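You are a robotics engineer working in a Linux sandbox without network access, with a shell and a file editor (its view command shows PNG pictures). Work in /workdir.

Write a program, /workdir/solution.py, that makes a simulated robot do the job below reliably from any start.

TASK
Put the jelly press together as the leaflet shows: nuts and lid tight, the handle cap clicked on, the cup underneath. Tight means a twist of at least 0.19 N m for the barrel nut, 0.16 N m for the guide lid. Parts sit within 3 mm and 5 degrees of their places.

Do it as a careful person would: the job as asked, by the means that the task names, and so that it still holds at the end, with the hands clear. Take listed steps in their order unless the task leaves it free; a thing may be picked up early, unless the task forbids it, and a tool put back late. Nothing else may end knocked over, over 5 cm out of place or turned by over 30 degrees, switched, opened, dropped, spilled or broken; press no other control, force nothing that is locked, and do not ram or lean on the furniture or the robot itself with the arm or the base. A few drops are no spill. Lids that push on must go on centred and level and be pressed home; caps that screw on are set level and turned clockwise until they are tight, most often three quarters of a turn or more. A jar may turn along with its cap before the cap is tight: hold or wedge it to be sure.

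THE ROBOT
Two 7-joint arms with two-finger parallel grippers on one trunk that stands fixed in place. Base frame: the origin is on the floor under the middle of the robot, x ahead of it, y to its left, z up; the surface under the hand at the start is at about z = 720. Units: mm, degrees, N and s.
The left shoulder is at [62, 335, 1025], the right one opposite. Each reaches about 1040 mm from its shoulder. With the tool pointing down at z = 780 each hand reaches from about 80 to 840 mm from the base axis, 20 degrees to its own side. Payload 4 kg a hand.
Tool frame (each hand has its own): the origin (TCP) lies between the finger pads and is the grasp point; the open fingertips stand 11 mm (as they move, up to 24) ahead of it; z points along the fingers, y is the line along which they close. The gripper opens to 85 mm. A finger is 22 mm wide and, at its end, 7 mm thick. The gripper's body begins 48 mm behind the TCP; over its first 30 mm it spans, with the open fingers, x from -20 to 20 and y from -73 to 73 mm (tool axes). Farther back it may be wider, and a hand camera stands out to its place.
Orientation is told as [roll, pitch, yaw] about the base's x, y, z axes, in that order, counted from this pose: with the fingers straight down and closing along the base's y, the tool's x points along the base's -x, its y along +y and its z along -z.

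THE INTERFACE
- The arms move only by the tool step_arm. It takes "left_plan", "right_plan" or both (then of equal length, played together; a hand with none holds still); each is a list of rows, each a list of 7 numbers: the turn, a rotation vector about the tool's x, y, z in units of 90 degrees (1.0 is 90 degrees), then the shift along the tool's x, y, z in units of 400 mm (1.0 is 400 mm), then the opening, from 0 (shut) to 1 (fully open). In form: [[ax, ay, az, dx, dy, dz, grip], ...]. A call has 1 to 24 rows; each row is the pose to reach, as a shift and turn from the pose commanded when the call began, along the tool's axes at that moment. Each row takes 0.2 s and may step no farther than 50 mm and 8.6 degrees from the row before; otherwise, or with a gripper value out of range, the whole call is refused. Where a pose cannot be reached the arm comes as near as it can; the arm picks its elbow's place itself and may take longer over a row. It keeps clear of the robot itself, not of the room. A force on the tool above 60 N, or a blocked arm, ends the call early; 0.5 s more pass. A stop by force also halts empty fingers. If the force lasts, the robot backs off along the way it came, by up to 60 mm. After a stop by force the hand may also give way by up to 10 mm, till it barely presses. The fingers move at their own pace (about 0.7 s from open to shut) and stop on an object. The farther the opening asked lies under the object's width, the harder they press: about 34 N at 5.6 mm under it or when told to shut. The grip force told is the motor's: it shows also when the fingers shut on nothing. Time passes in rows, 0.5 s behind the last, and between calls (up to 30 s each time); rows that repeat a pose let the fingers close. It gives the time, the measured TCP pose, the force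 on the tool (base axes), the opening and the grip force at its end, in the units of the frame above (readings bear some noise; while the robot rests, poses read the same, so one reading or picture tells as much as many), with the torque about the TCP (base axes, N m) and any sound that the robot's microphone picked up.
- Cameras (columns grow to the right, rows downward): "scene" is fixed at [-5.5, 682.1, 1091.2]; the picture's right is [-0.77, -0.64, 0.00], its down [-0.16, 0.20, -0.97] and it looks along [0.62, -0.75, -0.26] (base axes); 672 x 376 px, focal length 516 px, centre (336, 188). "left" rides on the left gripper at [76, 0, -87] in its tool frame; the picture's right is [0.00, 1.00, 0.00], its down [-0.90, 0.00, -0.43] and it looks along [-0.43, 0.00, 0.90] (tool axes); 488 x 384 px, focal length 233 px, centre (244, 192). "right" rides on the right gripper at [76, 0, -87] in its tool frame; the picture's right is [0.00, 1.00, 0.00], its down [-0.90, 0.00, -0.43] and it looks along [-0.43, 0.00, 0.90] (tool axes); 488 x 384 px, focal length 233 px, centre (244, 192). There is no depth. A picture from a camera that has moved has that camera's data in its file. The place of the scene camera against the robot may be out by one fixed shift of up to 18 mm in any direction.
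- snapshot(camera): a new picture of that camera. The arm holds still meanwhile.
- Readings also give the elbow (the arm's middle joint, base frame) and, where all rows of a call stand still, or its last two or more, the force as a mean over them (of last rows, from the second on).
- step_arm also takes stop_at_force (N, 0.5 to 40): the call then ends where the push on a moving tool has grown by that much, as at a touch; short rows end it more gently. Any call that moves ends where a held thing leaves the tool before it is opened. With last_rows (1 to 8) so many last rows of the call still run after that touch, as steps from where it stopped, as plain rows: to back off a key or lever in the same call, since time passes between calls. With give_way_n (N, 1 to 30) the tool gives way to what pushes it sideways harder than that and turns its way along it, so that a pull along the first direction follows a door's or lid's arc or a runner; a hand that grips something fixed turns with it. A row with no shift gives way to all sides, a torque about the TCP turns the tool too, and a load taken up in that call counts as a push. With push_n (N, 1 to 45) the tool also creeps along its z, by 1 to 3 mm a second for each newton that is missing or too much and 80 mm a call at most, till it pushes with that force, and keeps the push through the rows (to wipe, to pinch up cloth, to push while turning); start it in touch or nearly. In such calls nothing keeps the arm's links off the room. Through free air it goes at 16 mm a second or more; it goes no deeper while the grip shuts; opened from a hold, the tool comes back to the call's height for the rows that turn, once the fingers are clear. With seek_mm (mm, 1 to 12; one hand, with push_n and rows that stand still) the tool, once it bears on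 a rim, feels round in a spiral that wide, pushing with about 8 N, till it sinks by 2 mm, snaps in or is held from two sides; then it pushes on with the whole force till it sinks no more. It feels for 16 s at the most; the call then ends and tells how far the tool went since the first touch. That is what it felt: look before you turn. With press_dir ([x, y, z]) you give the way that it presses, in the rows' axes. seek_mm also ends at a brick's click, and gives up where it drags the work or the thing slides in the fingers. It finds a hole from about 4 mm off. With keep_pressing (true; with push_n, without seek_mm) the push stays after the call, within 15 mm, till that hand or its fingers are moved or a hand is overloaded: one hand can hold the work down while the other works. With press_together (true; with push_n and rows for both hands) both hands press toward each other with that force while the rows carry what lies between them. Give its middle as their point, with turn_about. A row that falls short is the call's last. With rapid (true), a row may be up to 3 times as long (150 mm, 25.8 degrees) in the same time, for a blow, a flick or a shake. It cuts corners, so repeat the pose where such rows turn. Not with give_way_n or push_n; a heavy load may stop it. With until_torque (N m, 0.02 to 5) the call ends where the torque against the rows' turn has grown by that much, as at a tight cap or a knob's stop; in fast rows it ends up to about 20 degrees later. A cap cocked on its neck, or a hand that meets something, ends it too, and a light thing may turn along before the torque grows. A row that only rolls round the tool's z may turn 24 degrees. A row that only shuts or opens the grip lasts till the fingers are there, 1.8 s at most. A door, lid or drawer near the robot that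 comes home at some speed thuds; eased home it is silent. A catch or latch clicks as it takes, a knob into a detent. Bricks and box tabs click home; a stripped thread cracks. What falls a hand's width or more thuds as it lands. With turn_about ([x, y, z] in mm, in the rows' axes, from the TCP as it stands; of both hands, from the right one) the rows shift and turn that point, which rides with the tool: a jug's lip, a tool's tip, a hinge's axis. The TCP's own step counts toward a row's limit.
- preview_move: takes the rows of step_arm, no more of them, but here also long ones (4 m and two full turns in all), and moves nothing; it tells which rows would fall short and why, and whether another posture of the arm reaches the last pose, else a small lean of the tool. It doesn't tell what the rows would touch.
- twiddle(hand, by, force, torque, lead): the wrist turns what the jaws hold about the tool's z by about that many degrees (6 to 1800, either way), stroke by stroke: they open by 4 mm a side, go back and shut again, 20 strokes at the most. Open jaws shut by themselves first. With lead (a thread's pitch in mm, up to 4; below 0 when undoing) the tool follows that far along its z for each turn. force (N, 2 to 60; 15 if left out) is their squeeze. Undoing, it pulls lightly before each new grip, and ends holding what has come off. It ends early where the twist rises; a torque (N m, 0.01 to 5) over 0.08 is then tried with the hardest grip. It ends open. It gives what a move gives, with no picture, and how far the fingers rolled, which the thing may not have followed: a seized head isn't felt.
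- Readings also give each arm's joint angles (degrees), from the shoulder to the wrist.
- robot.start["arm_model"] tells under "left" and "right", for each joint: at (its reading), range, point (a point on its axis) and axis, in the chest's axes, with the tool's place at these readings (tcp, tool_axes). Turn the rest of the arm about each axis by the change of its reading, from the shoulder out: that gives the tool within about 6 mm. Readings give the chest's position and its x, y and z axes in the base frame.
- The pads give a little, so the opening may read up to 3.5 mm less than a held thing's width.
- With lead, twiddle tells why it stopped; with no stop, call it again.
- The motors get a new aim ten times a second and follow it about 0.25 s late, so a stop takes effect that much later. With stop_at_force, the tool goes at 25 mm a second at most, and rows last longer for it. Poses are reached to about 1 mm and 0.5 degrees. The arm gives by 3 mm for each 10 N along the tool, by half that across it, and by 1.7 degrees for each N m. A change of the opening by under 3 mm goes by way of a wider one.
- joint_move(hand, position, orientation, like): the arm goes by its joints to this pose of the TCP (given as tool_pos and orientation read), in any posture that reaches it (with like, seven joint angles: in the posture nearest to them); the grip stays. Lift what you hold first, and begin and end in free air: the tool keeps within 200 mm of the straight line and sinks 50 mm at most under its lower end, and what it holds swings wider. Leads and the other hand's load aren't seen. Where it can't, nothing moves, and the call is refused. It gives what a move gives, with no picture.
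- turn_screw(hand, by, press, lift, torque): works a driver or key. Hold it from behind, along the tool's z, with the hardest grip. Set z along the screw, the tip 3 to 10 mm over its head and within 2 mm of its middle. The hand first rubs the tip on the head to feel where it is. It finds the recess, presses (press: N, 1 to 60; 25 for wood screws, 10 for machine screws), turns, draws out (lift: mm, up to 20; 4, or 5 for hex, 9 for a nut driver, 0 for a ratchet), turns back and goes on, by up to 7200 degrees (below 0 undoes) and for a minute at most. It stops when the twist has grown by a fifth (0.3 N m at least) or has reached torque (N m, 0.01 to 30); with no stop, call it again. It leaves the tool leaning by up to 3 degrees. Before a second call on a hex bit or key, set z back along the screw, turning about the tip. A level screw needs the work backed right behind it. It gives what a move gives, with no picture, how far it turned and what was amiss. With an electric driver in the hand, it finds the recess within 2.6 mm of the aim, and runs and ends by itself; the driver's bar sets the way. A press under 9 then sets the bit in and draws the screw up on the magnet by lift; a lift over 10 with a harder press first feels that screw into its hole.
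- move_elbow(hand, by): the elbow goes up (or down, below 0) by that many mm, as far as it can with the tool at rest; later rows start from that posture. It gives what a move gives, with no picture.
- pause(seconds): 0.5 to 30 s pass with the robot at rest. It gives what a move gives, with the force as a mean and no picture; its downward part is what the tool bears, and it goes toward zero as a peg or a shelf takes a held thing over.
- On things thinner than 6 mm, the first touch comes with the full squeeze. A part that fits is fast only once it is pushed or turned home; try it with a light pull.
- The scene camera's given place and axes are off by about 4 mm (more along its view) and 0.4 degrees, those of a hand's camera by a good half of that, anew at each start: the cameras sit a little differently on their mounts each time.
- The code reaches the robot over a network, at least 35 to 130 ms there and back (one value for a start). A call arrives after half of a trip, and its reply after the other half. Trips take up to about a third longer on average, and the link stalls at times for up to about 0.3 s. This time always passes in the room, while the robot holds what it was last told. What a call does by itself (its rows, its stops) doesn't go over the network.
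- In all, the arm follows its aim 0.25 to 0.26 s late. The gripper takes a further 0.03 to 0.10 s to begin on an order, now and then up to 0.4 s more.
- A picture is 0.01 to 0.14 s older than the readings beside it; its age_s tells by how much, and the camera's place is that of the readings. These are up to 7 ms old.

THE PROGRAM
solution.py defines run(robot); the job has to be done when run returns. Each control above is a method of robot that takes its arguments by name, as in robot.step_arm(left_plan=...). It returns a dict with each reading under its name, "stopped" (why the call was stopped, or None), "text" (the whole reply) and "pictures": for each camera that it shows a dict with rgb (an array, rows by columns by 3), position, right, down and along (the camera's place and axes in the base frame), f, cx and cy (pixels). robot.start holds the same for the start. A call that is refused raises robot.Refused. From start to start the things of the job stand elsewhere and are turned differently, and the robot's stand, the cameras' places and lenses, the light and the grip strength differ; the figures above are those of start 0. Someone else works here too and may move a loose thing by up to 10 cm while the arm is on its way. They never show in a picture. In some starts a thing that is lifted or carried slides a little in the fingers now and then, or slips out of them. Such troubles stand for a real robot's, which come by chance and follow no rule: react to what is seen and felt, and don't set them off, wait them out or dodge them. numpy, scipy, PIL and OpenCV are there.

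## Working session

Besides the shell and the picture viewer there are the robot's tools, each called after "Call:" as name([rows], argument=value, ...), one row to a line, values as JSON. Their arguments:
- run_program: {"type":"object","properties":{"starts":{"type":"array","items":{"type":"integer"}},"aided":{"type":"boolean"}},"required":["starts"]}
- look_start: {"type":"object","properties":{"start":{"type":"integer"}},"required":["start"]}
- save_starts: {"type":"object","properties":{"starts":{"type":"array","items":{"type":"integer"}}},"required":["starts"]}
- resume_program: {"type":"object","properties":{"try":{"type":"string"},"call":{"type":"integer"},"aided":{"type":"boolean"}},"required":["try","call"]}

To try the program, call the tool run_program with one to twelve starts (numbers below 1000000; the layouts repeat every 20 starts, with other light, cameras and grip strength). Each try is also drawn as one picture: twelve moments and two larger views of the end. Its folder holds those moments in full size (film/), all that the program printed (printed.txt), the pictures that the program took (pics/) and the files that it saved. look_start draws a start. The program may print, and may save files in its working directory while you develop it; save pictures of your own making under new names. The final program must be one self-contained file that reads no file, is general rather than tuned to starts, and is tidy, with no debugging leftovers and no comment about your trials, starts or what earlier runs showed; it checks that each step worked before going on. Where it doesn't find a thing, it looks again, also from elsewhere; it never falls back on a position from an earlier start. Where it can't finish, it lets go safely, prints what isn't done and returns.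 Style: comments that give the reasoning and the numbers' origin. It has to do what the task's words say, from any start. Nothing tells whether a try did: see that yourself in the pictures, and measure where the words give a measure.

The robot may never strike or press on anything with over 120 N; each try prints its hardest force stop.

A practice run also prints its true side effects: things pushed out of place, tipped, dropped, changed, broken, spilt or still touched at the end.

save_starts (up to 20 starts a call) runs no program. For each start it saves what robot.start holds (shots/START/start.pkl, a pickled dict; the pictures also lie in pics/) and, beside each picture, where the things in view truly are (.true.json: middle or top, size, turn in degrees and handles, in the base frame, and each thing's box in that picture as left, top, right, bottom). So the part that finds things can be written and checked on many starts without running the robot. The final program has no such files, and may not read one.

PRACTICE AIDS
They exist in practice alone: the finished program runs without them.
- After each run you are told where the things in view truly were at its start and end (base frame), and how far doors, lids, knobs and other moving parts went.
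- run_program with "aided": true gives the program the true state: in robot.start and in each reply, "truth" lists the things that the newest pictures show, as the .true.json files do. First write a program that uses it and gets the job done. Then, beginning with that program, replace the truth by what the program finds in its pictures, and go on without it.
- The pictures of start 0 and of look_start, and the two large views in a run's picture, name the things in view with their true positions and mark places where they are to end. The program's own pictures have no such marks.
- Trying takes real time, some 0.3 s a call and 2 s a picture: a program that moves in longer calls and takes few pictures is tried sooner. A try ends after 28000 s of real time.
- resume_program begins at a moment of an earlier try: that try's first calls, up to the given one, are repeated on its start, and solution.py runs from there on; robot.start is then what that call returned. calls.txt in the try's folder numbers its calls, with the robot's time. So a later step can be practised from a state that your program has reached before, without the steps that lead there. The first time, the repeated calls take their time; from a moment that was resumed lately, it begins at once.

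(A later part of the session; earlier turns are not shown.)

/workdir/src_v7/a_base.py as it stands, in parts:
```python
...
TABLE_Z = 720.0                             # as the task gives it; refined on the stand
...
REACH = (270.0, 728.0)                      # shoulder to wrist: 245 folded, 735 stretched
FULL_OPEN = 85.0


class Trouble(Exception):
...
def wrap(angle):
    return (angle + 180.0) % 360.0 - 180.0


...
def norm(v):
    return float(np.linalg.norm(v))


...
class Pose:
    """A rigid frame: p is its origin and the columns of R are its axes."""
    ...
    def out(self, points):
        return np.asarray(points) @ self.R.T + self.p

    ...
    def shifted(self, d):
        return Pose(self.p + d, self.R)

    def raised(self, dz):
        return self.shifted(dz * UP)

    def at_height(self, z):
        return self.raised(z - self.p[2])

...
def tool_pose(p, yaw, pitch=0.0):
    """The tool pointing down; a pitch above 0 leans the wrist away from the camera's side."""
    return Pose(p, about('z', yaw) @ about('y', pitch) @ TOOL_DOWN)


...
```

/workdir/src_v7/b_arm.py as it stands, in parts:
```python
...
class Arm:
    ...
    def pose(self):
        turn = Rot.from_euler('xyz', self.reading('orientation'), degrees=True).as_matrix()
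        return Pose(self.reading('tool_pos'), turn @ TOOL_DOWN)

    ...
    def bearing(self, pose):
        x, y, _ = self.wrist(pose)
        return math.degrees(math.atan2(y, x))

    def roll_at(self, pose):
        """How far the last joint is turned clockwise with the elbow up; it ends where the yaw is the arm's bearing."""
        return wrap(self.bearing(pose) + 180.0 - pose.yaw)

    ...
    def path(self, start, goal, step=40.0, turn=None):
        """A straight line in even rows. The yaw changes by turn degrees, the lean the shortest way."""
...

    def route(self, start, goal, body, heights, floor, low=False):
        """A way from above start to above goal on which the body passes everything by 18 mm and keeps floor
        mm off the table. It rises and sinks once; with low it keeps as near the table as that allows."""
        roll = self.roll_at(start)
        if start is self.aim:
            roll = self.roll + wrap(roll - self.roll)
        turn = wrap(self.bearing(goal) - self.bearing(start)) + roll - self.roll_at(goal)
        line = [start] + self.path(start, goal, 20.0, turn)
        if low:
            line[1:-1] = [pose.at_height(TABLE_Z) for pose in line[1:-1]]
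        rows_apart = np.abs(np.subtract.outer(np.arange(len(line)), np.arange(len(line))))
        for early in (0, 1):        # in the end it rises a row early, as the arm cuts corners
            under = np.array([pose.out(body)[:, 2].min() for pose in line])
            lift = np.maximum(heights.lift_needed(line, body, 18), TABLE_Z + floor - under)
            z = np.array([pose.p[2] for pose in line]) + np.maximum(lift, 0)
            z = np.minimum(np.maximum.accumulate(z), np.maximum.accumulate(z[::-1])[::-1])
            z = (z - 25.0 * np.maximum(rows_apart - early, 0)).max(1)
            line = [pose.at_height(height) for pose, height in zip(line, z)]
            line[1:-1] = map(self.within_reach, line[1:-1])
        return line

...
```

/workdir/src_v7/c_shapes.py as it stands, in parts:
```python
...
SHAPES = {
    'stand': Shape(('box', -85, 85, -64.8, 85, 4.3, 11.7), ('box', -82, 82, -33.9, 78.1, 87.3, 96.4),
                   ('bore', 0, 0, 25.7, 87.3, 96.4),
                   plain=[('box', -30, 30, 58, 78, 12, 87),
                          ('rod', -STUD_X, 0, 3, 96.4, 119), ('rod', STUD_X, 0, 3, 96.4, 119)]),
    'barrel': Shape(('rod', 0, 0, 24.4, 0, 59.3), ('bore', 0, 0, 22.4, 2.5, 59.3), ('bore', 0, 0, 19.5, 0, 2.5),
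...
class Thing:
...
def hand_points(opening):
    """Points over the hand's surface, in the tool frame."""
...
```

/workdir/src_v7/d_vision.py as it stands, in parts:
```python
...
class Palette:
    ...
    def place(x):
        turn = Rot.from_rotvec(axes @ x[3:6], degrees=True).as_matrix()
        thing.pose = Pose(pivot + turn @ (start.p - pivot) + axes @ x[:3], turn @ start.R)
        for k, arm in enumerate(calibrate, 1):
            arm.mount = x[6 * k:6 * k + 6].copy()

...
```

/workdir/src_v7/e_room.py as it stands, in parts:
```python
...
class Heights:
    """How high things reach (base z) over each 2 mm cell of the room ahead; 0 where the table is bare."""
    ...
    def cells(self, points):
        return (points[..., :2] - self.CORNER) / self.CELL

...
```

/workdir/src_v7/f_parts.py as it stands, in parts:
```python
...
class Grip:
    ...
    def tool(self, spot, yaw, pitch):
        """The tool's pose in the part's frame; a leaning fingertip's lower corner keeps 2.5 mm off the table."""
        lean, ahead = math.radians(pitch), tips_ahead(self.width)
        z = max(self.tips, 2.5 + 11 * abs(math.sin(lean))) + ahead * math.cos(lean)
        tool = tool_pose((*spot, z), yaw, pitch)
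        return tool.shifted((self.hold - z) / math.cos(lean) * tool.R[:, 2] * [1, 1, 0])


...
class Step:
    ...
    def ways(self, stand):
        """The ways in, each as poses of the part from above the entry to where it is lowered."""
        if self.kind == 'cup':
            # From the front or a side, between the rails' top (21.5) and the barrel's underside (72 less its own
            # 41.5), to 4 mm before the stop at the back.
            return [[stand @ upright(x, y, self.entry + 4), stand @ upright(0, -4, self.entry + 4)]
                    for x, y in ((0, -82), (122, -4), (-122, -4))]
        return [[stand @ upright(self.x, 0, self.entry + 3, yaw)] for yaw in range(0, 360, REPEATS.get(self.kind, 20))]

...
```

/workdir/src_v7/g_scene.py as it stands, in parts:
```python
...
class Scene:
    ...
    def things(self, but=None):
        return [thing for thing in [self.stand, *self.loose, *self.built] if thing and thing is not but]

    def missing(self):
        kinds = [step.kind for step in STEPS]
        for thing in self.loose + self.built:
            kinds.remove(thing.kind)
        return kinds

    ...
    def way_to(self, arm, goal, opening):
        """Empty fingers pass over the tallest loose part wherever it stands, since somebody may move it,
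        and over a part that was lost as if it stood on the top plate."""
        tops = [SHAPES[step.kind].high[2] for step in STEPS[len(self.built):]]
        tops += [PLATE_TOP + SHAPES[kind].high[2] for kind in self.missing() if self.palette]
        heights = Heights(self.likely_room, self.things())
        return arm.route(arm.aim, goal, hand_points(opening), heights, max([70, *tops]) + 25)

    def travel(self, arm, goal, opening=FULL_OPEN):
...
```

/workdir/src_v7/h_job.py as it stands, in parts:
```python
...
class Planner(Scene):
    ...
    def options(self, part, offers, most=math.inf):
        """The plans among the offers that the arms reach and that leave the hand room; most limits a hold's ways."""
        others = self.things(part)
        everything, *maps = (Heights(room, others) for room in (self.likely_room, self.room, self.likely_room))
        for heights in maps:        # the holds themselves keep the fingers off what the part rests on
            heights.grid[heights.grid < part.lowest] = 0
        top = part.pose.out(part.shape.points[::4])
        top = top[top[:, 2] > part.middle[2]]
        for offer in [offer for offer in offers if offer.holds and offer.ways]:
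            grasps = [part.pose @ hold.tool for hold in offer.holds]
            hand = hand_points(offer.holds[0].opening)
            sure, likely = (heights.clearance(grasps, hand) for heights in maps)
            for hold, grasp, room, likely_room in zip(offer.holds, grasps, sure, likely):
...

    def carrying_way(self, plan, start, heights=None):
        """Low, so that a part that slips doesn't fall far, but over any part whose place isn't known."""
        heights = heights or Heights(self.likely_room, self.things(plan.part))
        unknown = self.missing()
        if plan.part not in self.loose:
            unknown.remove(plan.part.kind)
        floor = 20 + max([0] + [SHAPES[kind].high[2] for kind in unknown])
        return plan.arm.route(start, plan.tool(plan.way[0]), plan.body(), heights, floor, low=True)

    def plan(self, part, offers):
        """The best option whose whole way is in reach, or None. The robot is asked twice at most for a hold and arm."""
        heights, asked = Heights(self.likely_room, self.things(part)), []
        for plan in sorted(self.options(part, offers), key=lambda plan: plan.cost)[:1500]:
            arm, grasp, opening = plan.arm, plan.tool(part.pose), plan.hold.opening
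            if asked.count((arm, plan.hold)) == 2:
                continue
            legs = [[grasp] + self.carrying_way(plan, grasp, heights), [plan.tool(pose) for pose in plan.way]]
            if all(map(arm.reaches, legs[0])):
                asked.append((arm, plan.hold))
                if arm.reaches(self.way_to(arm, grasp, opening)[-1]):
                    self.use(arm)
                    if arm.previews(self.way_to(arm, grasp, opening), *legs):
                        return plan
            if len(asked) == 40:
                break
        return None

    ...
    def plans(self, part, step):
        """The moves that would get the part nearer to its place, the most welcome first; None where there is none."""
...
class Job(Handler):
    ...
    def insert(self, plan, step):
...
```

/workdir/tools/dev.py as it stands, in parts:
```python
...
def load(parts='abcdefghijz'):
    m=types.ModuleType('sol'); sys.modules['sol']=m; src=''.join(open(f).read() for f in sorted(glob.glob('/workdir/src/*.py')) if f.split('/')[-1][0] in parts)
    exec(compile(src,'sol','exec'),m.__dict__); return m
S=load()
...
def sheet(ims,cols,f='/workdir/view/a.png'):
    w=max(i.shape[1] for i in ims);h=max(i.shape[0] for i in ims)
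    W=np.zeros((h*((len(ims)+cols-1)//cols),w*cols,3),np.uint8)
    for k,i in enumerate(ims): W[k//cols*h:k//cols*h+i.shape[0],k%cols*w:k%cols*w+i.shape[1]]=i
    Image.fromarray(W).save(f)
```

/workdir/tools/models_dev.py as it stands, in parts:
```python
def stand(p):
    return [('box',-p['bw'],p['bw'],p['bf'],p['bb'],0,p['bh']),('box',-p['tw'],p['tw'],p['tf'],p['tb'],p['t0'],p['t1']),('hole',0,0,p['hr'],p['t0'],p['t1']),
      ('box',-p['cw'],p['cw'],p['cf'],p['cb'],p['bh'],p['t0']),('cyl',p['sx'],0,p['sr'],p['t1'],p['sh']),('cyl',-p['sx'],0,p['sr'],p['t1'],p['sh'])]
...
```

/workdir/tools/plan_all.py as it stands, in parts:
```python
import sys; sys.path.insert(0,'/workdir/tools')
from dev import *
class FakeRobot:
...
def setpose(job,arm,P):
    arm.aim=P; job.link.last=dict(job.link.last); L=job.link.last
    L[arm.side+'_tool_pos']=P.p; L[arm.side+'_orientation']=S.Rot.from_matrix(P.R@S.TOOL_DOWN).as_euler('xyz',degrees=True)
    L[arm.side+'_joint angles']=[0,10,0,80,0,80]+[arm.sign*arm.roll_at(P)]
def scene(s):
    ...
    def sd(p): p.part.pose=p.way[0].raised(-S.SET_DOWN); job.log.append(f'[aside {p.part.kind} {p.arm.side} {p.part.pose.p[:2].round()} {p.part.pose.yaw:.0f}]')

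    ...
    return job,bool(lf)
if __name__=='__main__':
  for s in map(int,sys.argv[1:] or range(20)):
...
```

View /workdir/view/a.png

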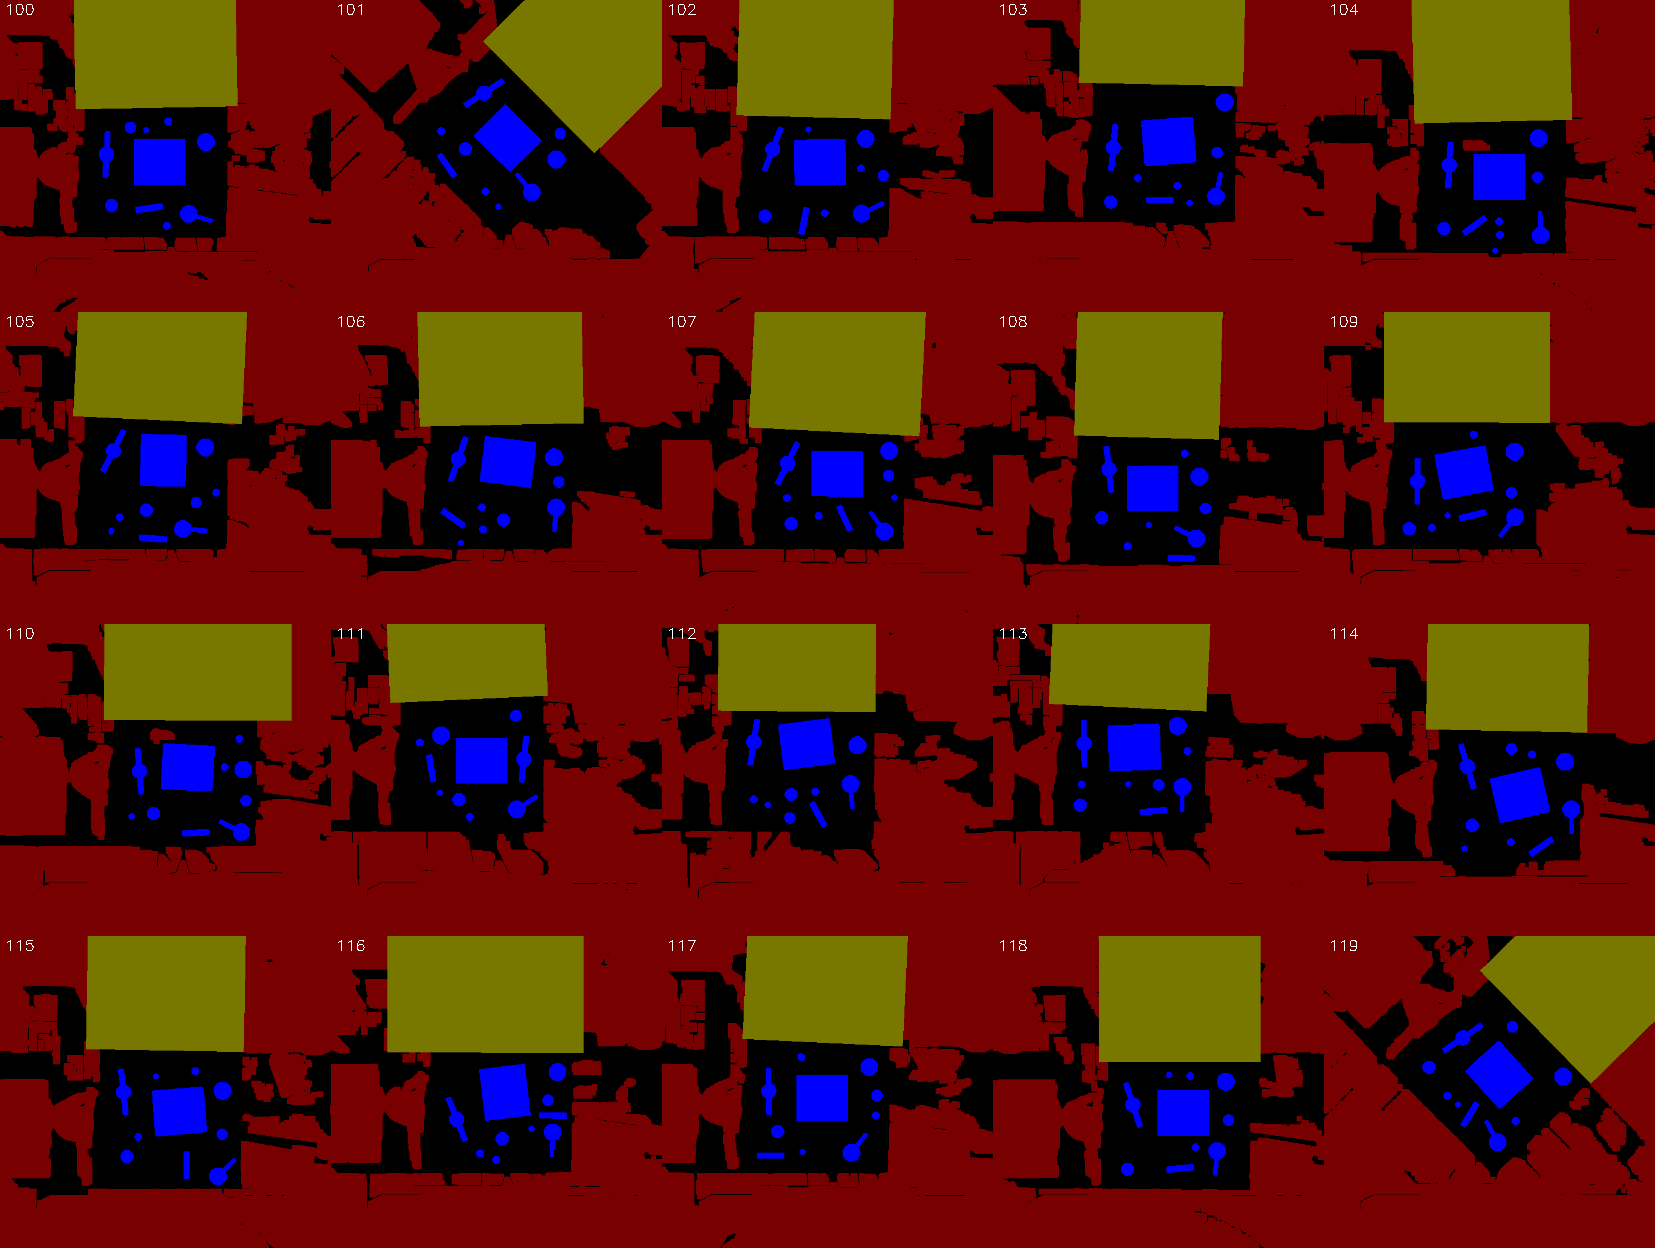

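```bash
cd /workdir; export OMP_NUM_THREADS=1 OPENBLAS_NUM_THREADS=1; cat > tools/routes.py <<'E'
"""offline: every carry of each layout, with the real maps: how high and how far out the part goes"""
import sys; sys.path.insert(0,'/workdir/tools')
from cases import *
import plan_all
from multiprocessing import Pool
cv2.setNumThreads(1)
def one(s):
    first,(g0,g1)=pickle.load(open(f'/tmp/map_{s}.pkl','rb')); first=[S.Thing(k,S.Pose(p,R)) for k,p,R in first]
    job,_=plan_all.scene(s%20); job.stand=first[0]; job.loose=first[1:]; job.room,job.likely_room=S.Heights(),S.Heights(); job.room.grid,job.likely_room.grid=g0,g1
    job.first_spots=np.array([t.middle for t in first]); out=[]
    hull=cv2.convexHull(np.vstack([t.pose.out(t.shape.points)[:,:2] for t in first]).astype('f4'))
    im=np.ascontiguousarray(np.dstack([(g1>0)*90,(g0>0)*90,(S.Heights(things=first).grid>0)*255]).astype('u1')); im=cv2.resize(im,None,fx=2,fy=2,interpolation=0)
    for step in S.STEPS:
        part=min([p for p in job.loose if p.kind==step.kind],key=lambda p:S.norm(p.pose.p-step.place(job.stand.pose).p))
        pl=next(filter(None,job.plans(part,step)))
        if pl.onto_table: job.sd(pl); out.append(job.log[-1]); pl=next(filter(None,job.plans(part,step)))
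        g=pl.tool(part.pose); plan_all.setpose(job,pl.arm,g); job.loose.remove(part)
        way=job.carrying_way(pl,pl.arm.aim); P=[w@pl.in_hand for w in way]
        c=np.array([p.out(part.shape.core.mean(0)) for p in P]); h=np.array([p.p[2]-720 for p in P])
        d=np.array([-cv2.pointPolygonTest(hull,tuple(map(float,q[:2])),True) for q in c])
        out.append(f"{step.kind[:4]}{pl.arm.side[0].upper()} h{h[0]:.0f}/{h.max():.0f}"+(f" OUT{d.max():.0f}" if d.max()>-5 else '')+f" n{len(way)}")
        for q,z in zip(c,h): cv2.circle(im,tuple((2*job.room.cells(q)).round().astype(int).tolist()),3 if step.kind=='cup' else 2,(0,255,0) if z<45 else (255,255,0) if z<90 else (255,255,255),-1)
        for a in job.arms: plan_all.setpose(job,a,pl.tool(pl.way[-1]).raised(40) if a is pl.arm else S.tool_pose((440,480*a.sign,1080),-90*a.sign))
        job.built.append(S.Thing(step.kind,step.place(job.stand.pose)))
    print(s,' | '.join(out),flush=True)
    c=(2*job.room.cells(job.stand.pose.p)).astype(int); im=cv2.copyMakeBorder(im,400,400,400,400,0)[c[1]+70:c[1]+730,c[0]+70:c[0]+630]
    im=cv2.resize(np.ascontiguousarray(im.transpose(1,0,2)[::-1,::-1]),None,fx=.55,fy=.55,interpolation=cv2.INTER_AREA); cv2.putText(im,str(s),(4,14),0,.5,(255,255,255),1); return im
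if __name__=='__main__':
    with Pool(2) as pool: sheet(pool.map(one,list(map(int,sys.argv[1:])) or range(100,120),1),5)
E
time python3 tools/routes.py
```

```text
100 barrL h39/137 n13 | nutL h59/144 n12 | nutL h64/146 n14 | baskL h19/148 n14 | plunL h113/158 n12 | lidL h64/223 n15 | barL h26/223 n14 | capL h114/223 n14 | cupL h37/37 n11
102 barrL h64/137 n11 | nutL h20/146 n12 | nutL h78/137 n9 | baskL h19/148 n16 | plunL h18/158 n14 | lidL h64/223 n15 | barR h98/223 n16 | capL h93/223 n14 | cupR h73/97 OUT24 n34
101 barrL h64/137 n12 | nutL h20/137 n12 | nutL h20/144 n12 | baskL h38/148 n11 | plunR h63/158 n13 | lidR h64/223 n15 | barL h64/223 n16 | capL h19/223 n17 | [aside cup left [373. -31.] 150] | cupR h19/113 n11
103 barrL h39/137 n12 | nutL h39/146 n12 | nutL h107/146 n11 | baskL h19/148 n17 | plunL h63/158 n13 | lidR h98/223 n17 | barR h20/223 n16 | capR h19/223 n17 | cupL h38/213 n19
104 barrL h72/137 n13 | nutL h30/146 n11 | nutL h20/146 n13 | baskR h19/148 n15 | plunR h113/158 n11 | lidR h64/223 n16 | barR h20/223 n15 | capR h97/223 n17 | cupR h63/113 n25
105 barrL h20/114 n11 | nutL h58/149 n16 | nutL h32/144 n12 | baskL h63/148 n12 | plunL h63/158 n13 | lidL h64/223 n15 | barL h93/223 n18 | capR h19/223 n19 | cupL h30/213 n26
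106 barrL h64/137 n12 | nutL h20/137 n11 | nutL h80/146 n16 | baskL h19/148 n13 | plunL h38/158 n13 | lidR h89/223 n15 | barR h20/223 n18 | capR h97/223 n20 | cupL h30/113 n11
107 barrL h64/137 n11 | nutL h34/141 n10 | nutL h26/149 n12 | baskL h19/148 n14 | plunL h58/158 n13 | lidR h39/223 n16 | barL h39/223 n14 | capL h58/223 n16 | cupR h69/113 n21
109 barrL h64/137 n12 | nutL h20/137 n12 | nutL h108/142 n10 | baskL h19/148 n16 | plunL h63/158 n12 | lidL h50/223 n15 | barL h38/223 n14 | capL h70/223 n14 | cupR h41/113 n8
108 barrL h89/137 n14 | nutR h20/144 n12 | nutR h87/137 n11 | baskR h38/148 n13 | plunR h38/158 n13 | lidR h64/223 n15 | barR h98/223 n17 | capR h78/223 n13 | cupR h19/113 n17
111 barrR h89/137 n13 | nutL h39/137 n11 | nutL h57/146 n13 | baskL h38/148 n11 | plunL h38/158 n14 | lidL h114/223 n15 | barL h56/223 n15 | capL h37/223 n15 | cupR h73/102 OUT23 n33
110 barrL h64/137 n15 | nutR h114/149 n13 | nutR h20/141 n11 | baskR h19/148 n13 | plunR h18/158 n15 | lidR h98/223 n15 | barR h58/223 n16 | capR h19/223 n17 | cupR h97/113 n17
113 barrL h64/137 n13 | nutL h20/146 n11 | nutL h20/144 n10 | baskL h19/148 n16 | plunL h18/158 n12 | lidR h98/223 n15 | barL h29/223 n16 | capL h78/223 n13 | cupL h19/113 n10
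112 barrL h64/137 n12 | nutL h29/146 n12 | nutL h20/149 n18 | baskL h19/148 n12 | plunL h18/158 n16 | lidL h60/223 n15 | barL h20/223 n17 | capL h19/223 n17 | cupL h19/113 n9
114 barrL h39/137 n14 | nutL h27/137 n11 | nutR h103/144 n11 | baskR h38/148 n13 | plunR h38/158 n13 | lidR h64/223 n16 | barR h98/223 n15 | capR h19/223 n18 | cupL h97/113 n9
115 barrL h39/137 n14 | nutL h82/144 n9 | nutL h87/141 n11 | baskL h19/148 n15 | plunL h63/158 n12 | lidL h100/223 n15 | barL h35/223 n15 | capL h84/223 n14 | cupL h97/113 n19
116 barrL h20/114 n12 | nutL h48/149 n17 | nutL h60/137 n12 | baskL h84/148 n12 | plunL h63/158 n12 | lidR h20/223 n16 | barR h73/223 n39 | capL h106/223 n15 | cupL h19/163 n39
117 barrL h39/137 n14 | nutL h87/146 n11 | nutL h57/137 n10 | baskL h38/148 n13 | plunL h33/158 n13 | lidR h64/223 n16 | barR h58/223 n18 | capR h19/223 n15 | cupR h22/113 OUT14 n31
118 barrL h40/137 n16 | nutL h71/149 n11 | nutL h84/144 n11 | baskL h19/148 n16 | plunL h83/158 n12 | lidR h89/223 n15 | barR h36/223 n15 | capL h83/223 n14 | cupL h29/29 n7
119 barrL h64/137 n12 | nutL h28/146 n12 | nutL h39/137 n9 | baskL h19/148 n15 | plunL h63/158 n13 | lidR h20/223 n17 | barR h20/223 n15 | capL h19/223 n15 | cupR h19/113 n15
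real	0m39.182s
user	1m13.711s
sys	0m2.826s
```

View /workdir/view/a.png

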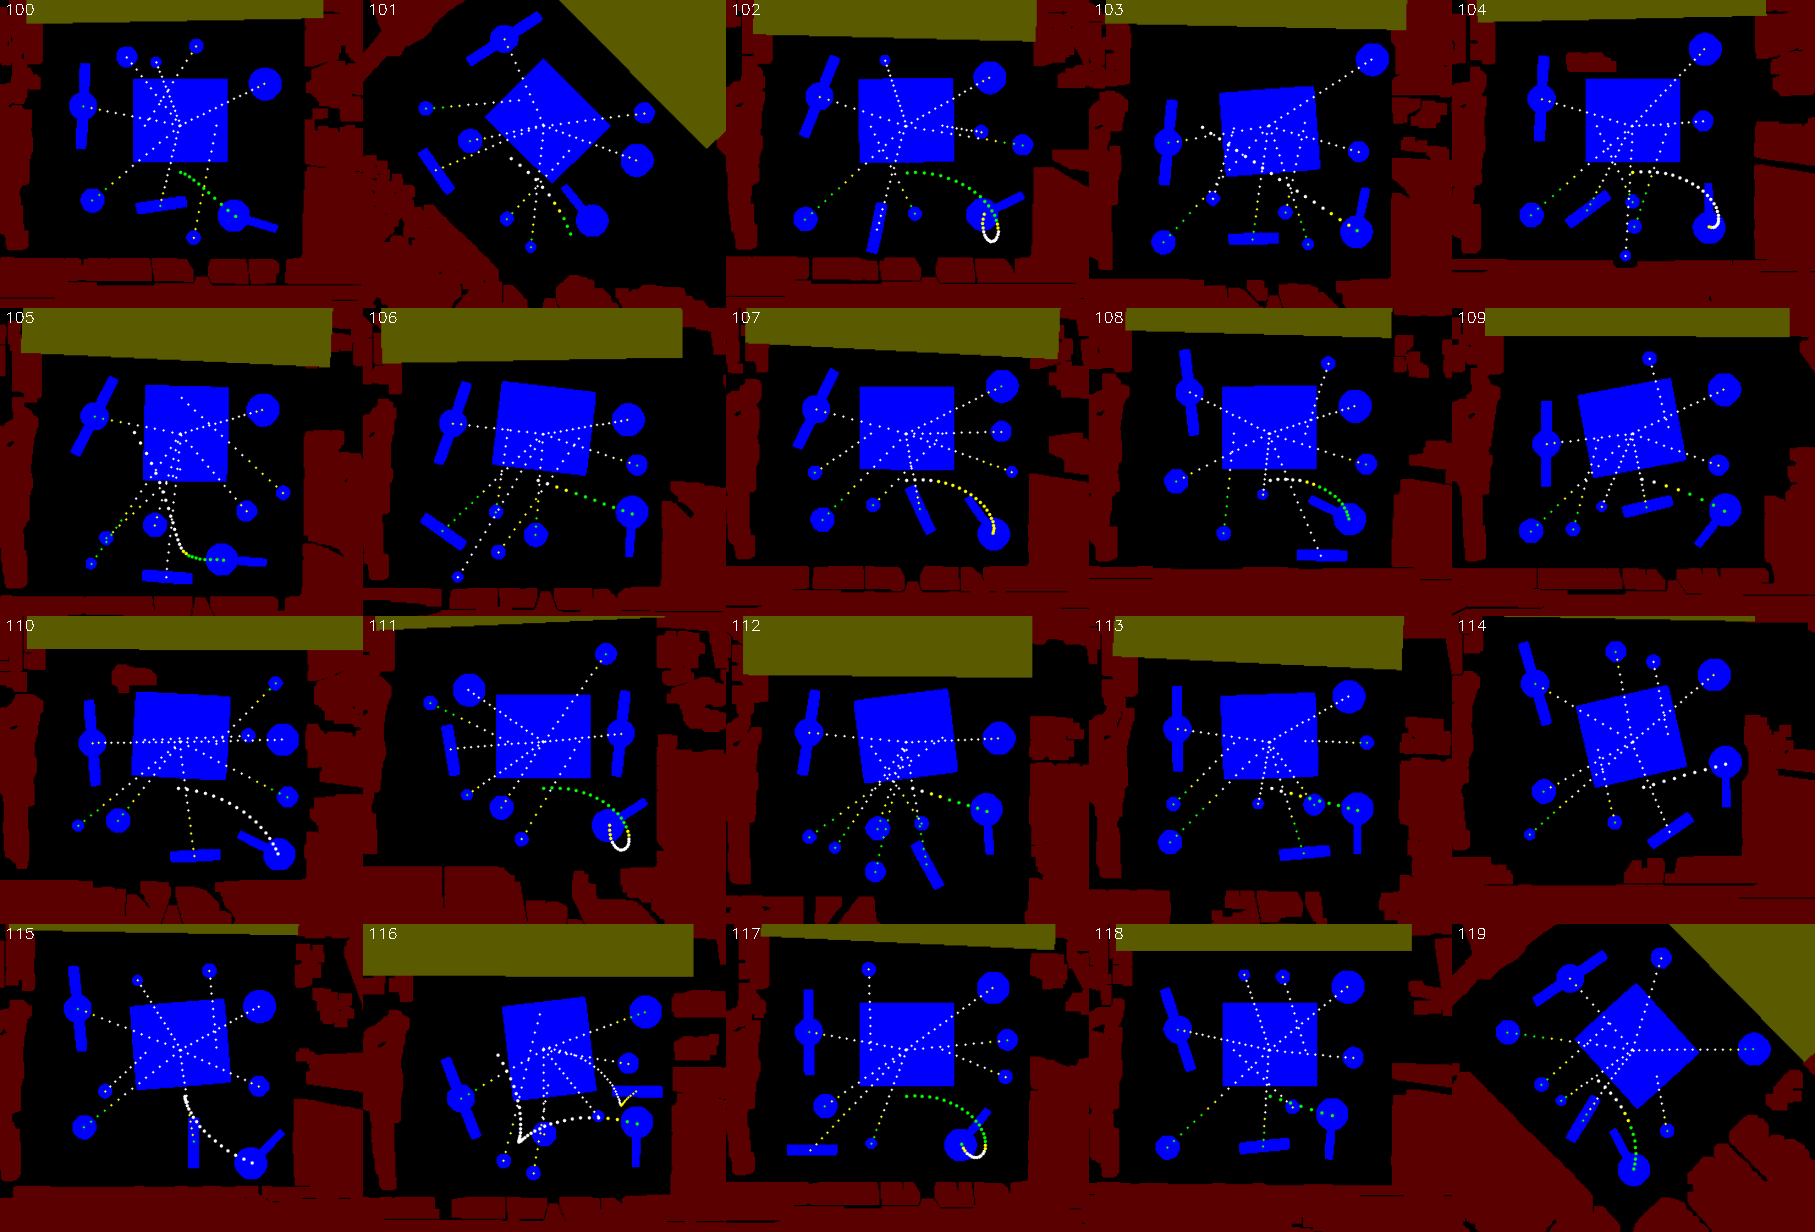

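```bash
cd /workdir; export OMP_NUM_THREADS=1 OPENBLAS_NUM_THREADS=1; python3 - <<'E'
import sys
sys.path.insert(0,'tools'); from sub import sub
sub('b_arm.py',('''    def route(self, start, goal, body, heights, floor, low=False):
        """A way from above start to above goal on which the body passes everything by 18 mm and keeps floor
        mm off the table. It rises and sinks once; with low it keeps as near the table as that allows."""
        roll = self.roll_at(start)
        if start is self.aim:
            roll = self.roll + wrap(roll - self.roll)
        turn = wrap(self.bearing(goal) - self.bearing(start)) + roll - self.roll_at(goal)
        line = [start] + self.path(start, goal, 20.0, turn)
        if low:
            line[1:-1] = [pose.at_height(TABLE_Z) for pose in line[1:-1]]
        rows_apart = np.abs(np.subtract.outer(np.arange(len(line)), np.arange(len(line))))
        for early in (0, 1):        # in the end it rises a row early, as the arm cuts corners
            under = np.array([pose.out(body)[:, 2].min() for pose in line])
            lift = np.maximum(heights.lift_needed(line, body, 18), TABLE_Z + floor - under)
''','''    def way_round(self, start, goal):
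        """How far the yaw has to turn between the poses for the last joint to stay within its range."""
        roll = self.roll_at(start)
        if start is self.aim:
            roll = self.roll + wrap(roll - self.roll)
        return wrap(self.bearing(goal) - self.bearing(start)) + roll - self.roll_at(goal)

    def route(self, line, body, floor, lift_needed):
        """The line, raised as is needed and so that the body keeps floor mm off the table. It rises and sinks once."""
        rows_apart = np.abs(np.subtract.outer(np.arange(len(line)), np.arange(len(line))))
        for early in (0, 1):        # in the end it rises a row early, as the arm cuts corners
            under = np.array([pose.out(body)[:, 2].min() for pose in line])
            lift = np.maximum(lift_needed(line), TABLE_Z + floor - under)
'''))
sub('g_scene.py',('''        heights = Heights(self.likely_room, self.things())
        return arm.route(arm.aim, goal, hand_points(opening), heights, max([70, *tops]) + 25)
''','''        heights, body = Heights(self.likely_room, self.things()), hand_points(opening)
        line = [arm.aim] + arm.path(arm.aim, goal, 20.0, arm.way_round(arm.aim, goal))
        return arm.route(line, body, max([70, *tops]) + 25, lambda poses: heights.lift_needed(poses, body, MARGIN))
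'''))
sub('a_base.py',('''FULL_OPEN = 85.0
''','''FULL_OPEN = 85.0
MARGIN = 18                                 # by which hand and load pass other things on their way
'''))
sub('h_job.py',('''    def carrying_way(self, plan, start, heights=None):
        """Low, so that a part that slips doesn't fall far, but over any part whose place isn't known."""
        heights = heights or Heights(self.likely_room, self.things(plan.part))
        unknown = self.missing()
        if plan.part not in self.loose:
            unknown.remove(plan.part.kind)
        floor = 20 + max([0] + [SHAPES[kind].high[2] for kind in unknown])
        return plan.arm.route(start, plan.tool(plan.way[0]), plan.body(), heights, floor, low=True)
''','''    def maps(self, but):
        return [Heights(room, self.things(but)) for room in (self.room, self.likely_room)]

    def carrying_way(self, plan, start, maps=None):
        """Low, so that a part that slips doesn't fall far, but over any part whose place isn't known. The table's edge
        may be near, and the map can't tell the drop beyond it from a thing. So the part is first drawn up to 60 mm
        toward its goal without turning, and so long it takes no margin from what is only guessed to stand there."""
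        arm, body, goal = plan.arm, plan.body(), plan.tool(plan.way[0])
        sure, likely = maps or self.maps(plan.part)
        ahead = (plan.way[0].p - start.out(plan.in_hand.p)) * [1, 1, 0]
        drawn = [start] + arm.path(start, start.shifted(ahead * 60 / max(norm(ahead), 120)), 15.0)
        line = drawn + arm.path(drawn[-1], goal, 20.0, arm.way_round(start, goal))
        line[1:-1] = [pose.at_height(TABLE_Z) for pose in line[1:-1]]

        def lift_needed(poses):
            first, rest = poses[:len(drawn)], poses[len(drawn):]
            return np.r_[np.maximum(sure.lift_needed(first, body, MARGIN), likely.lift_needed(first, body, 2)),
                         likely.lift_needed(rest, body, MARGIN)]

        unknown = self.missing()
        if plan.part not in self.loose:
            unknown.remove(plan.part.kind)
        return arm.route(line, body, 20 + max([0] + [SHAPES[kind].high[2] for kind in unknown]), lift_needed)
'''),('''        heights, asked = Heights(self.likely_room, self.things(part)), []
''','''        maps, asked = self.maps(part), []
'''),('''self.carrying_way(plan, grasp, heights)''','''self.carrying_way(plan, grasp, maps)'''),
('''        others = self.things(part)
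        everything, *maps = (Heights(room, others) for room in (self.likely_room, self.room, self.likely_room))
''','''        everything, maps = Heights(self.likely_room, self.things(part)), self.maps(part)
'''))
sub('f_parts.py',('((0, -82), (122, -4), (-122, -4))','((0, -90), (122, -4), (-122, -4))'))
E
grep -n "others" src/h_job.py | head; grep -n "\.route(" src/*.py tools/*.py; time python3 tools/routes.py
```

```text
42:        self.failed = []        # arms and grasps that went wrong: others are preferred, and none is tried a third time
305:        others, cup = self.things(but), step.kind == 'cup'
310:            fit(guess, views, others, (0.3, 3 if cup else 0.3, 0.3, 0, 0, 10), self.stand.pose.R, reaches=(4, 2.5, 1.5))
311:        seen = max(guesses, key=lambda guess: match(guess, views, others))
312:        note('  seated', step.kind, round(match(seen, views, others), 2), 'like', round(self.palette.likeness(seen, views, others), 2), self.stand.pose.into(seen.pose.p).round(1), round(wrap(seen.pose.yaw - self.stand.pose.yaw), 1), off_truth(seen))  #D
314:        coloured = step.kind != 'basket' or self.palette.likeness(seen, views, others) > 0.3
315:        return seen if coloured and match(seen, views, others) > 0.3 else None
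src/g_scene.py:45:        return arm.route(line, body, max([70, *tops]) + 25, lambda poses: heights.lift_needed(poses, body, MARGIN))
src/h_job.py:98:        return arm.route(line, body, 20 + max([0] + [SHAPES[kind].high[2] for kind in unknown]), lift_needed)
src/x_drop.py:32:        job.carrying_way = lambda plan, start, heights=None: plan.arm.route(start, plan.tool(plan.way[0]), plan.body(), heights or Heights(job.likely_room, job.things(plan.part)), 20, low=True)
tools/plan_fallen.py:11:    job.carrying_way=lambda plan,start,heights=None: plan.arm.route(start,plan.tool(plan.way[0]),plan.body(),heights,20,low=True)
100 barrL h39/137 n17 | nutL h34/144 n15 | nutL h29/146 n16 | baskL h19/148 n17 | plunL h113/158 n14 | lidL h64/223 n18 | barL h48/223 n17 | capL h114/223 n16 | cupL h19/29 n16
102 barrL h64/137 n15 | nutL h20/146 n15 | nutL h84/137 n11 | baskL h19/148 n18 | plunL h18/158 n16 | lidL h89/223 n17 | barR h20/223 n18 | capL h108/223 n17 | cupR h31/113 OUT-1 n38
101 barrL h46/137 n17 | nutL h20/137 n14 | nutL h20/144 n14 | baskL h38/148 n14 | plunR h38/158 n16 | lidR h72/223 n18 | barL h20/223 n19 | capL h19/223 n20 | [aside cup left [373. -31.] 150] | cupR h19/113 n15
103 barrL h20/137 n17 | nutL h39/146 n14 | nutL h109/146 n13 | baskL h19/148 n19 | plunL h63/158 n15 | lidR h20/223 n20 | barR h20/223 n19 | capR h19/223 n20 | cupL h19/213 n20
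104 barrL h43/137 n18 | nutL h30/146 n14 | nutL h20/146 n16 | baskR h19/148 n17 | plunR h133/158 n14 | lidR h64/223 n18 | barR h20/223 n18 | capR h79/223 n20 | cupR h19/130 n30
105 barrL h20/114 n13 | nutL h43/149 n17 | nutL h20/144 n14 | baskL h38/148 n15 | plunL h63/158 n16 | lidL h89/223 n18 | barL h45/223 n21 | capR h19/223 n21 | cupL h19/160 n31
106 barrL h64/137 n16 | nutL h20/137 n14 | nutL h57/146 n18 | baskL h19/148 n16 | plunL h18/158 n16 | lidR h89/223 n18 | barR h20/223 n20 | capR h19/223 n23 | cupL h19/29 n13
107 barrL h64/137 n14 | nutL h37/141 n12 | nutL h20/149 n15 | baskL h19/148 n17 | plunL h33/158 n16 | lidR h50/223 n18 | barL h89/223 n17 | capL h19/223 n18 | cupR h101/117 n25
108 barrL h89/137 n19 | nutR h20/144 n15 | nutR h87/137 n14 | baskR h19/148 n15 | plunR h18/158 n16 | lidR h89/223 n17 | barR h71/223 n19 | capR h117/223 n16 | cupR h32/58 n22
109 barrL h64/137 n16 | nutL h20/137 n15 | nutL h89/143 n13 | baskL h19/148 n17 | plunL h38/158 n15 | lidL h47/223 n19 | barL h54/223 n18 | capL h78/223 n18 | cupR h19/29 n12
110 barrL h64/137 n19 | nutR h109/149 n15 | nutR h20/141 n13 | baskR h19/148 n15 | plunR h18/158 n16 | lidR h20/223 n19 | barR h20/223 n18 | capR h19/223 n19 | cupR h19/29 n21
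111 barrR h89/137 n18 | nutL h39/137 n14 | nutL h55/146 n15 | baskL h19/148 n14 | plunL h38/158 n15 | lidL h114/223 n18 | barL h48/223 n20 | capL h51/223 n17 | cupR h31/130 OUT-3 n38
112 barrL h27/137 n16 | nutL h29/146 n15 | nutL h20/149 n20 | baskL h19/148 n15 | plunL h18/158 n18 | lidL h85/223 n17 | barL h20/223 n19 | capL h19/223 n19 | cupL h19/29 n9
113 barrL h64/137 n17 | nutL h20/146 n14 | nutL h37/144 n12 | baskL h19/148 n18 | plunL h18/158 n15 | lidR h98/223 n17 | barL h20/223 n18 | capL h111/223 n16 | cupL h19/29 n11
114 barrL h39/137 n18 | nutL h37/137 n13 | nutR h106/144 n13 | baskR h38/148 n15 | plunR h18/158 n15 | lidR h68/223 n18 | barR h20/223 n18 | capR h19/223 n20 | cupL h27/113 n10
115 barrL h20/137 n19 | nutL h82/144 n12 | nutL h87/141 n14 | baskL h19/148 n16 | plunL h63/158 n15 | lidL h100/223 n18 | barL h45/223 n19 | capL h106/223 n17 | cupL h36/36 n23
116 barrL h20/114 n13 | nutL h44/149 n18 | nutL h60/137 n13 | baskL h63/148 n15 | plunL h63/158 n14 | lidR h20/223 n19 | barR h89/223 n43 | capL h108/223 n17 | cupL h38/136 n43
117 barrL h20/137 n19 | nutL h82/146 n14 | nutL h25/137 n12 | baskL h19/148 n16 | plunL h18/158 n16 | lidR h64/223 n18 | barR h20/223 n20 | capR h19/223 n18 | cupR h21/130 n35
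118 barrL h64/137 n20 | nutL h59/149 n14 | nutL h84/146 n14 | baskL h19/148 n18 | plunL h83/158 n14 | lidR h89/223 n18 | barR h20/223 n17 | capL h84/223 n17 | cupL h19/29 n8
119 barrL h40/137 n16 | nutL h28/146 n14 | nutL h39/137 n12 | baskL h19/148 n16 | plunL h63/158 n15 | lidR h20/223 n20 | barR h64/223 n17 | capL h27/223 n17 | cupR h19/55 n19
real	0m44.147s
user	1m21.293s
sys	0m3.468s
```

View /workdir/view/a.png

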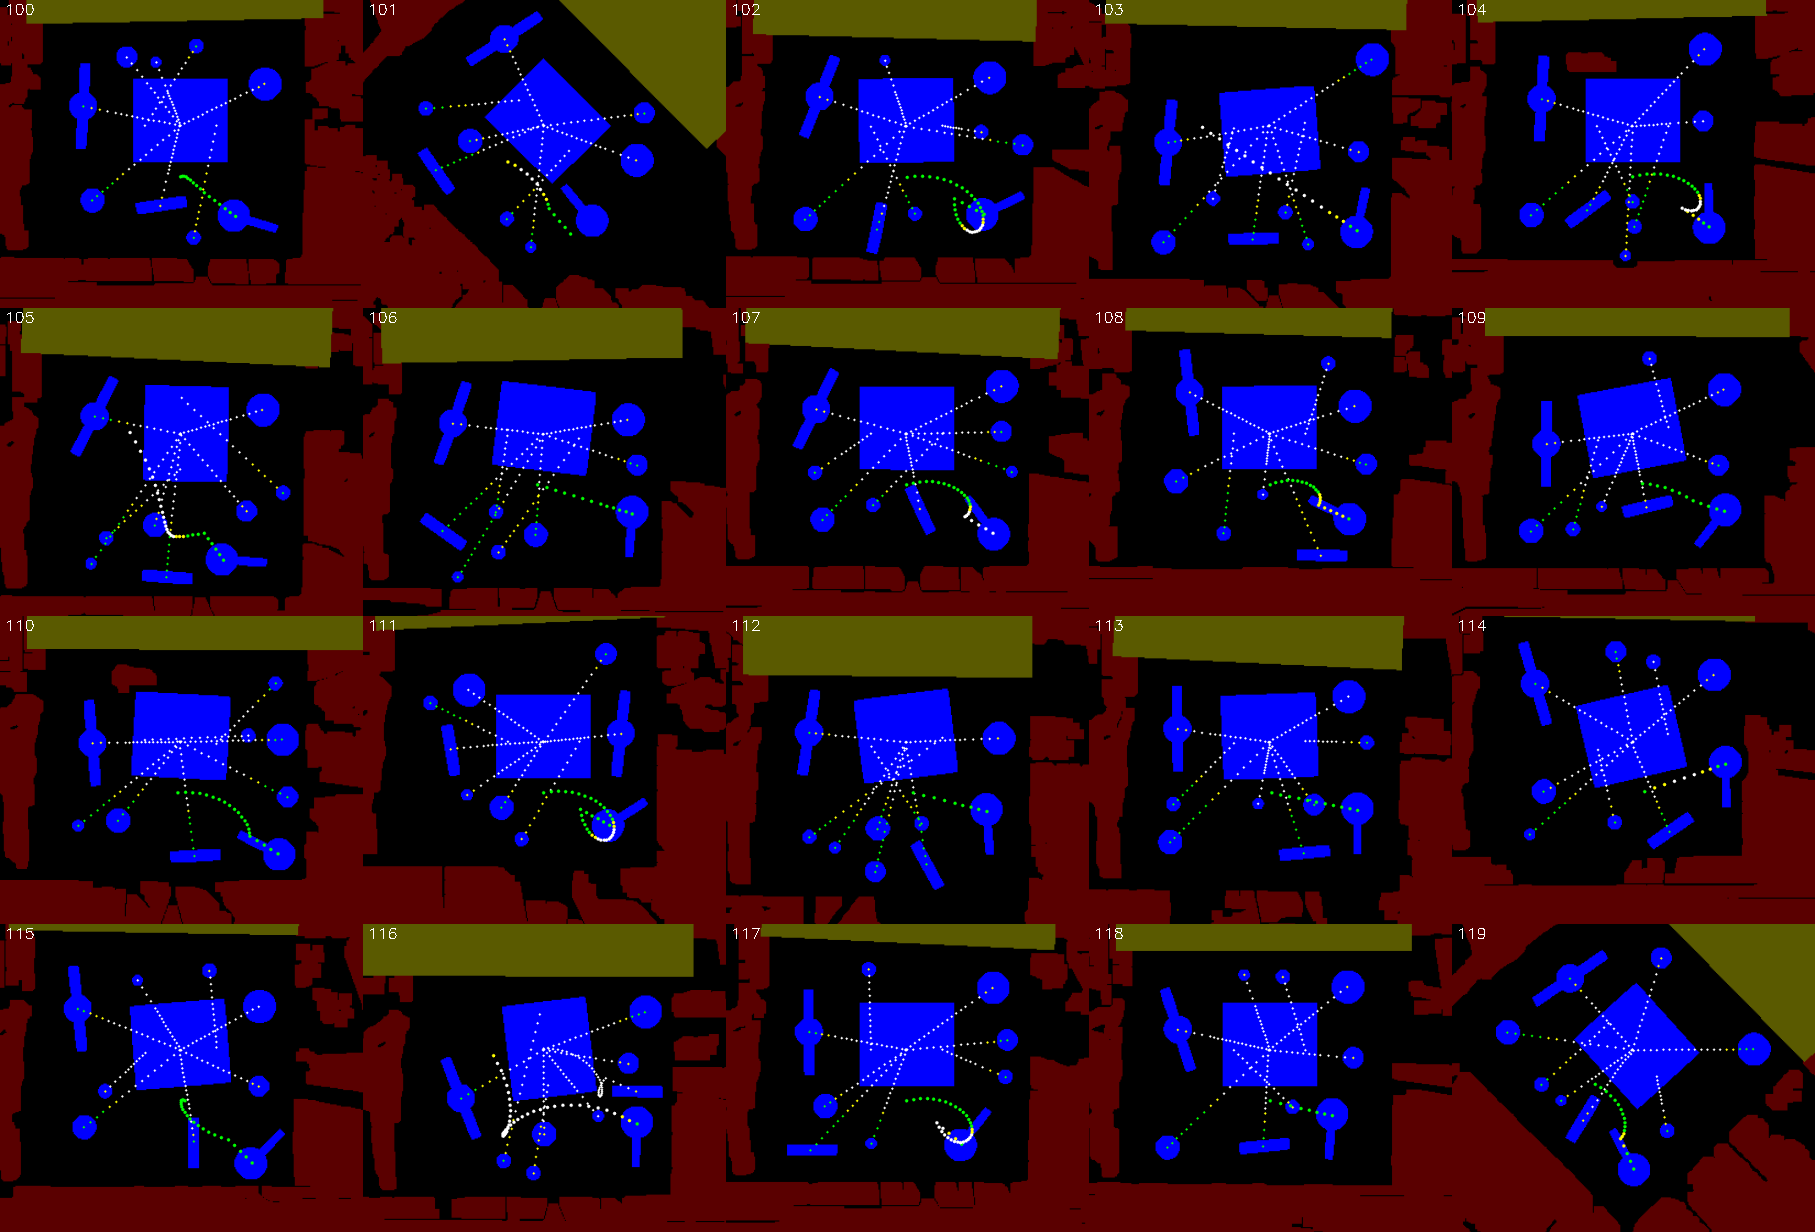

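```bash
cd /workdir; export OMP_NUM_THREADS=1 OPENBLAS_NUM_THREADS=1; python3 - <<'E'
import sys
sys.path.insert(0,'tools'); from sub import sub
sub('h_job.py',('''        ahead = (plan.way[0].p - start.out(plan.in_hand.p)) * [1, 1, 0]
''','''        ahead = (goal.p - start.p) * [1, 1, 0]
'''))
E
python3 tools/routes.py | sed -E 's/^([0-9]+).*(cup[LR].*)/\1 \2/' | sort
```

```text
100 cupL h19/29 n15
101 cupR h19/29 n15
102 cupR h31/97 OUT24 n39
103 cupL h19/213 n21
104 cupR h19/113 n30
105 cupL h19/154 n30
106 cupL h19/29 n12
107 cupR h83/97 OUT-4 n26
108 cupR h19/29 n20
109 cupR h19/29 n12
110 cupR h19/29 n21
111 cupR h31/108 OUT29 n38
112 cupL h19/29 n9
113 cupL h19/29 n12
114 cupL h27/29 n11
115 cupL h36/97 n23
116 cupL h38/140 n43
117 cupR h19/113 OUT12 n35
118 cupL h19/29 n9
119 cupR h19/29 n19
```

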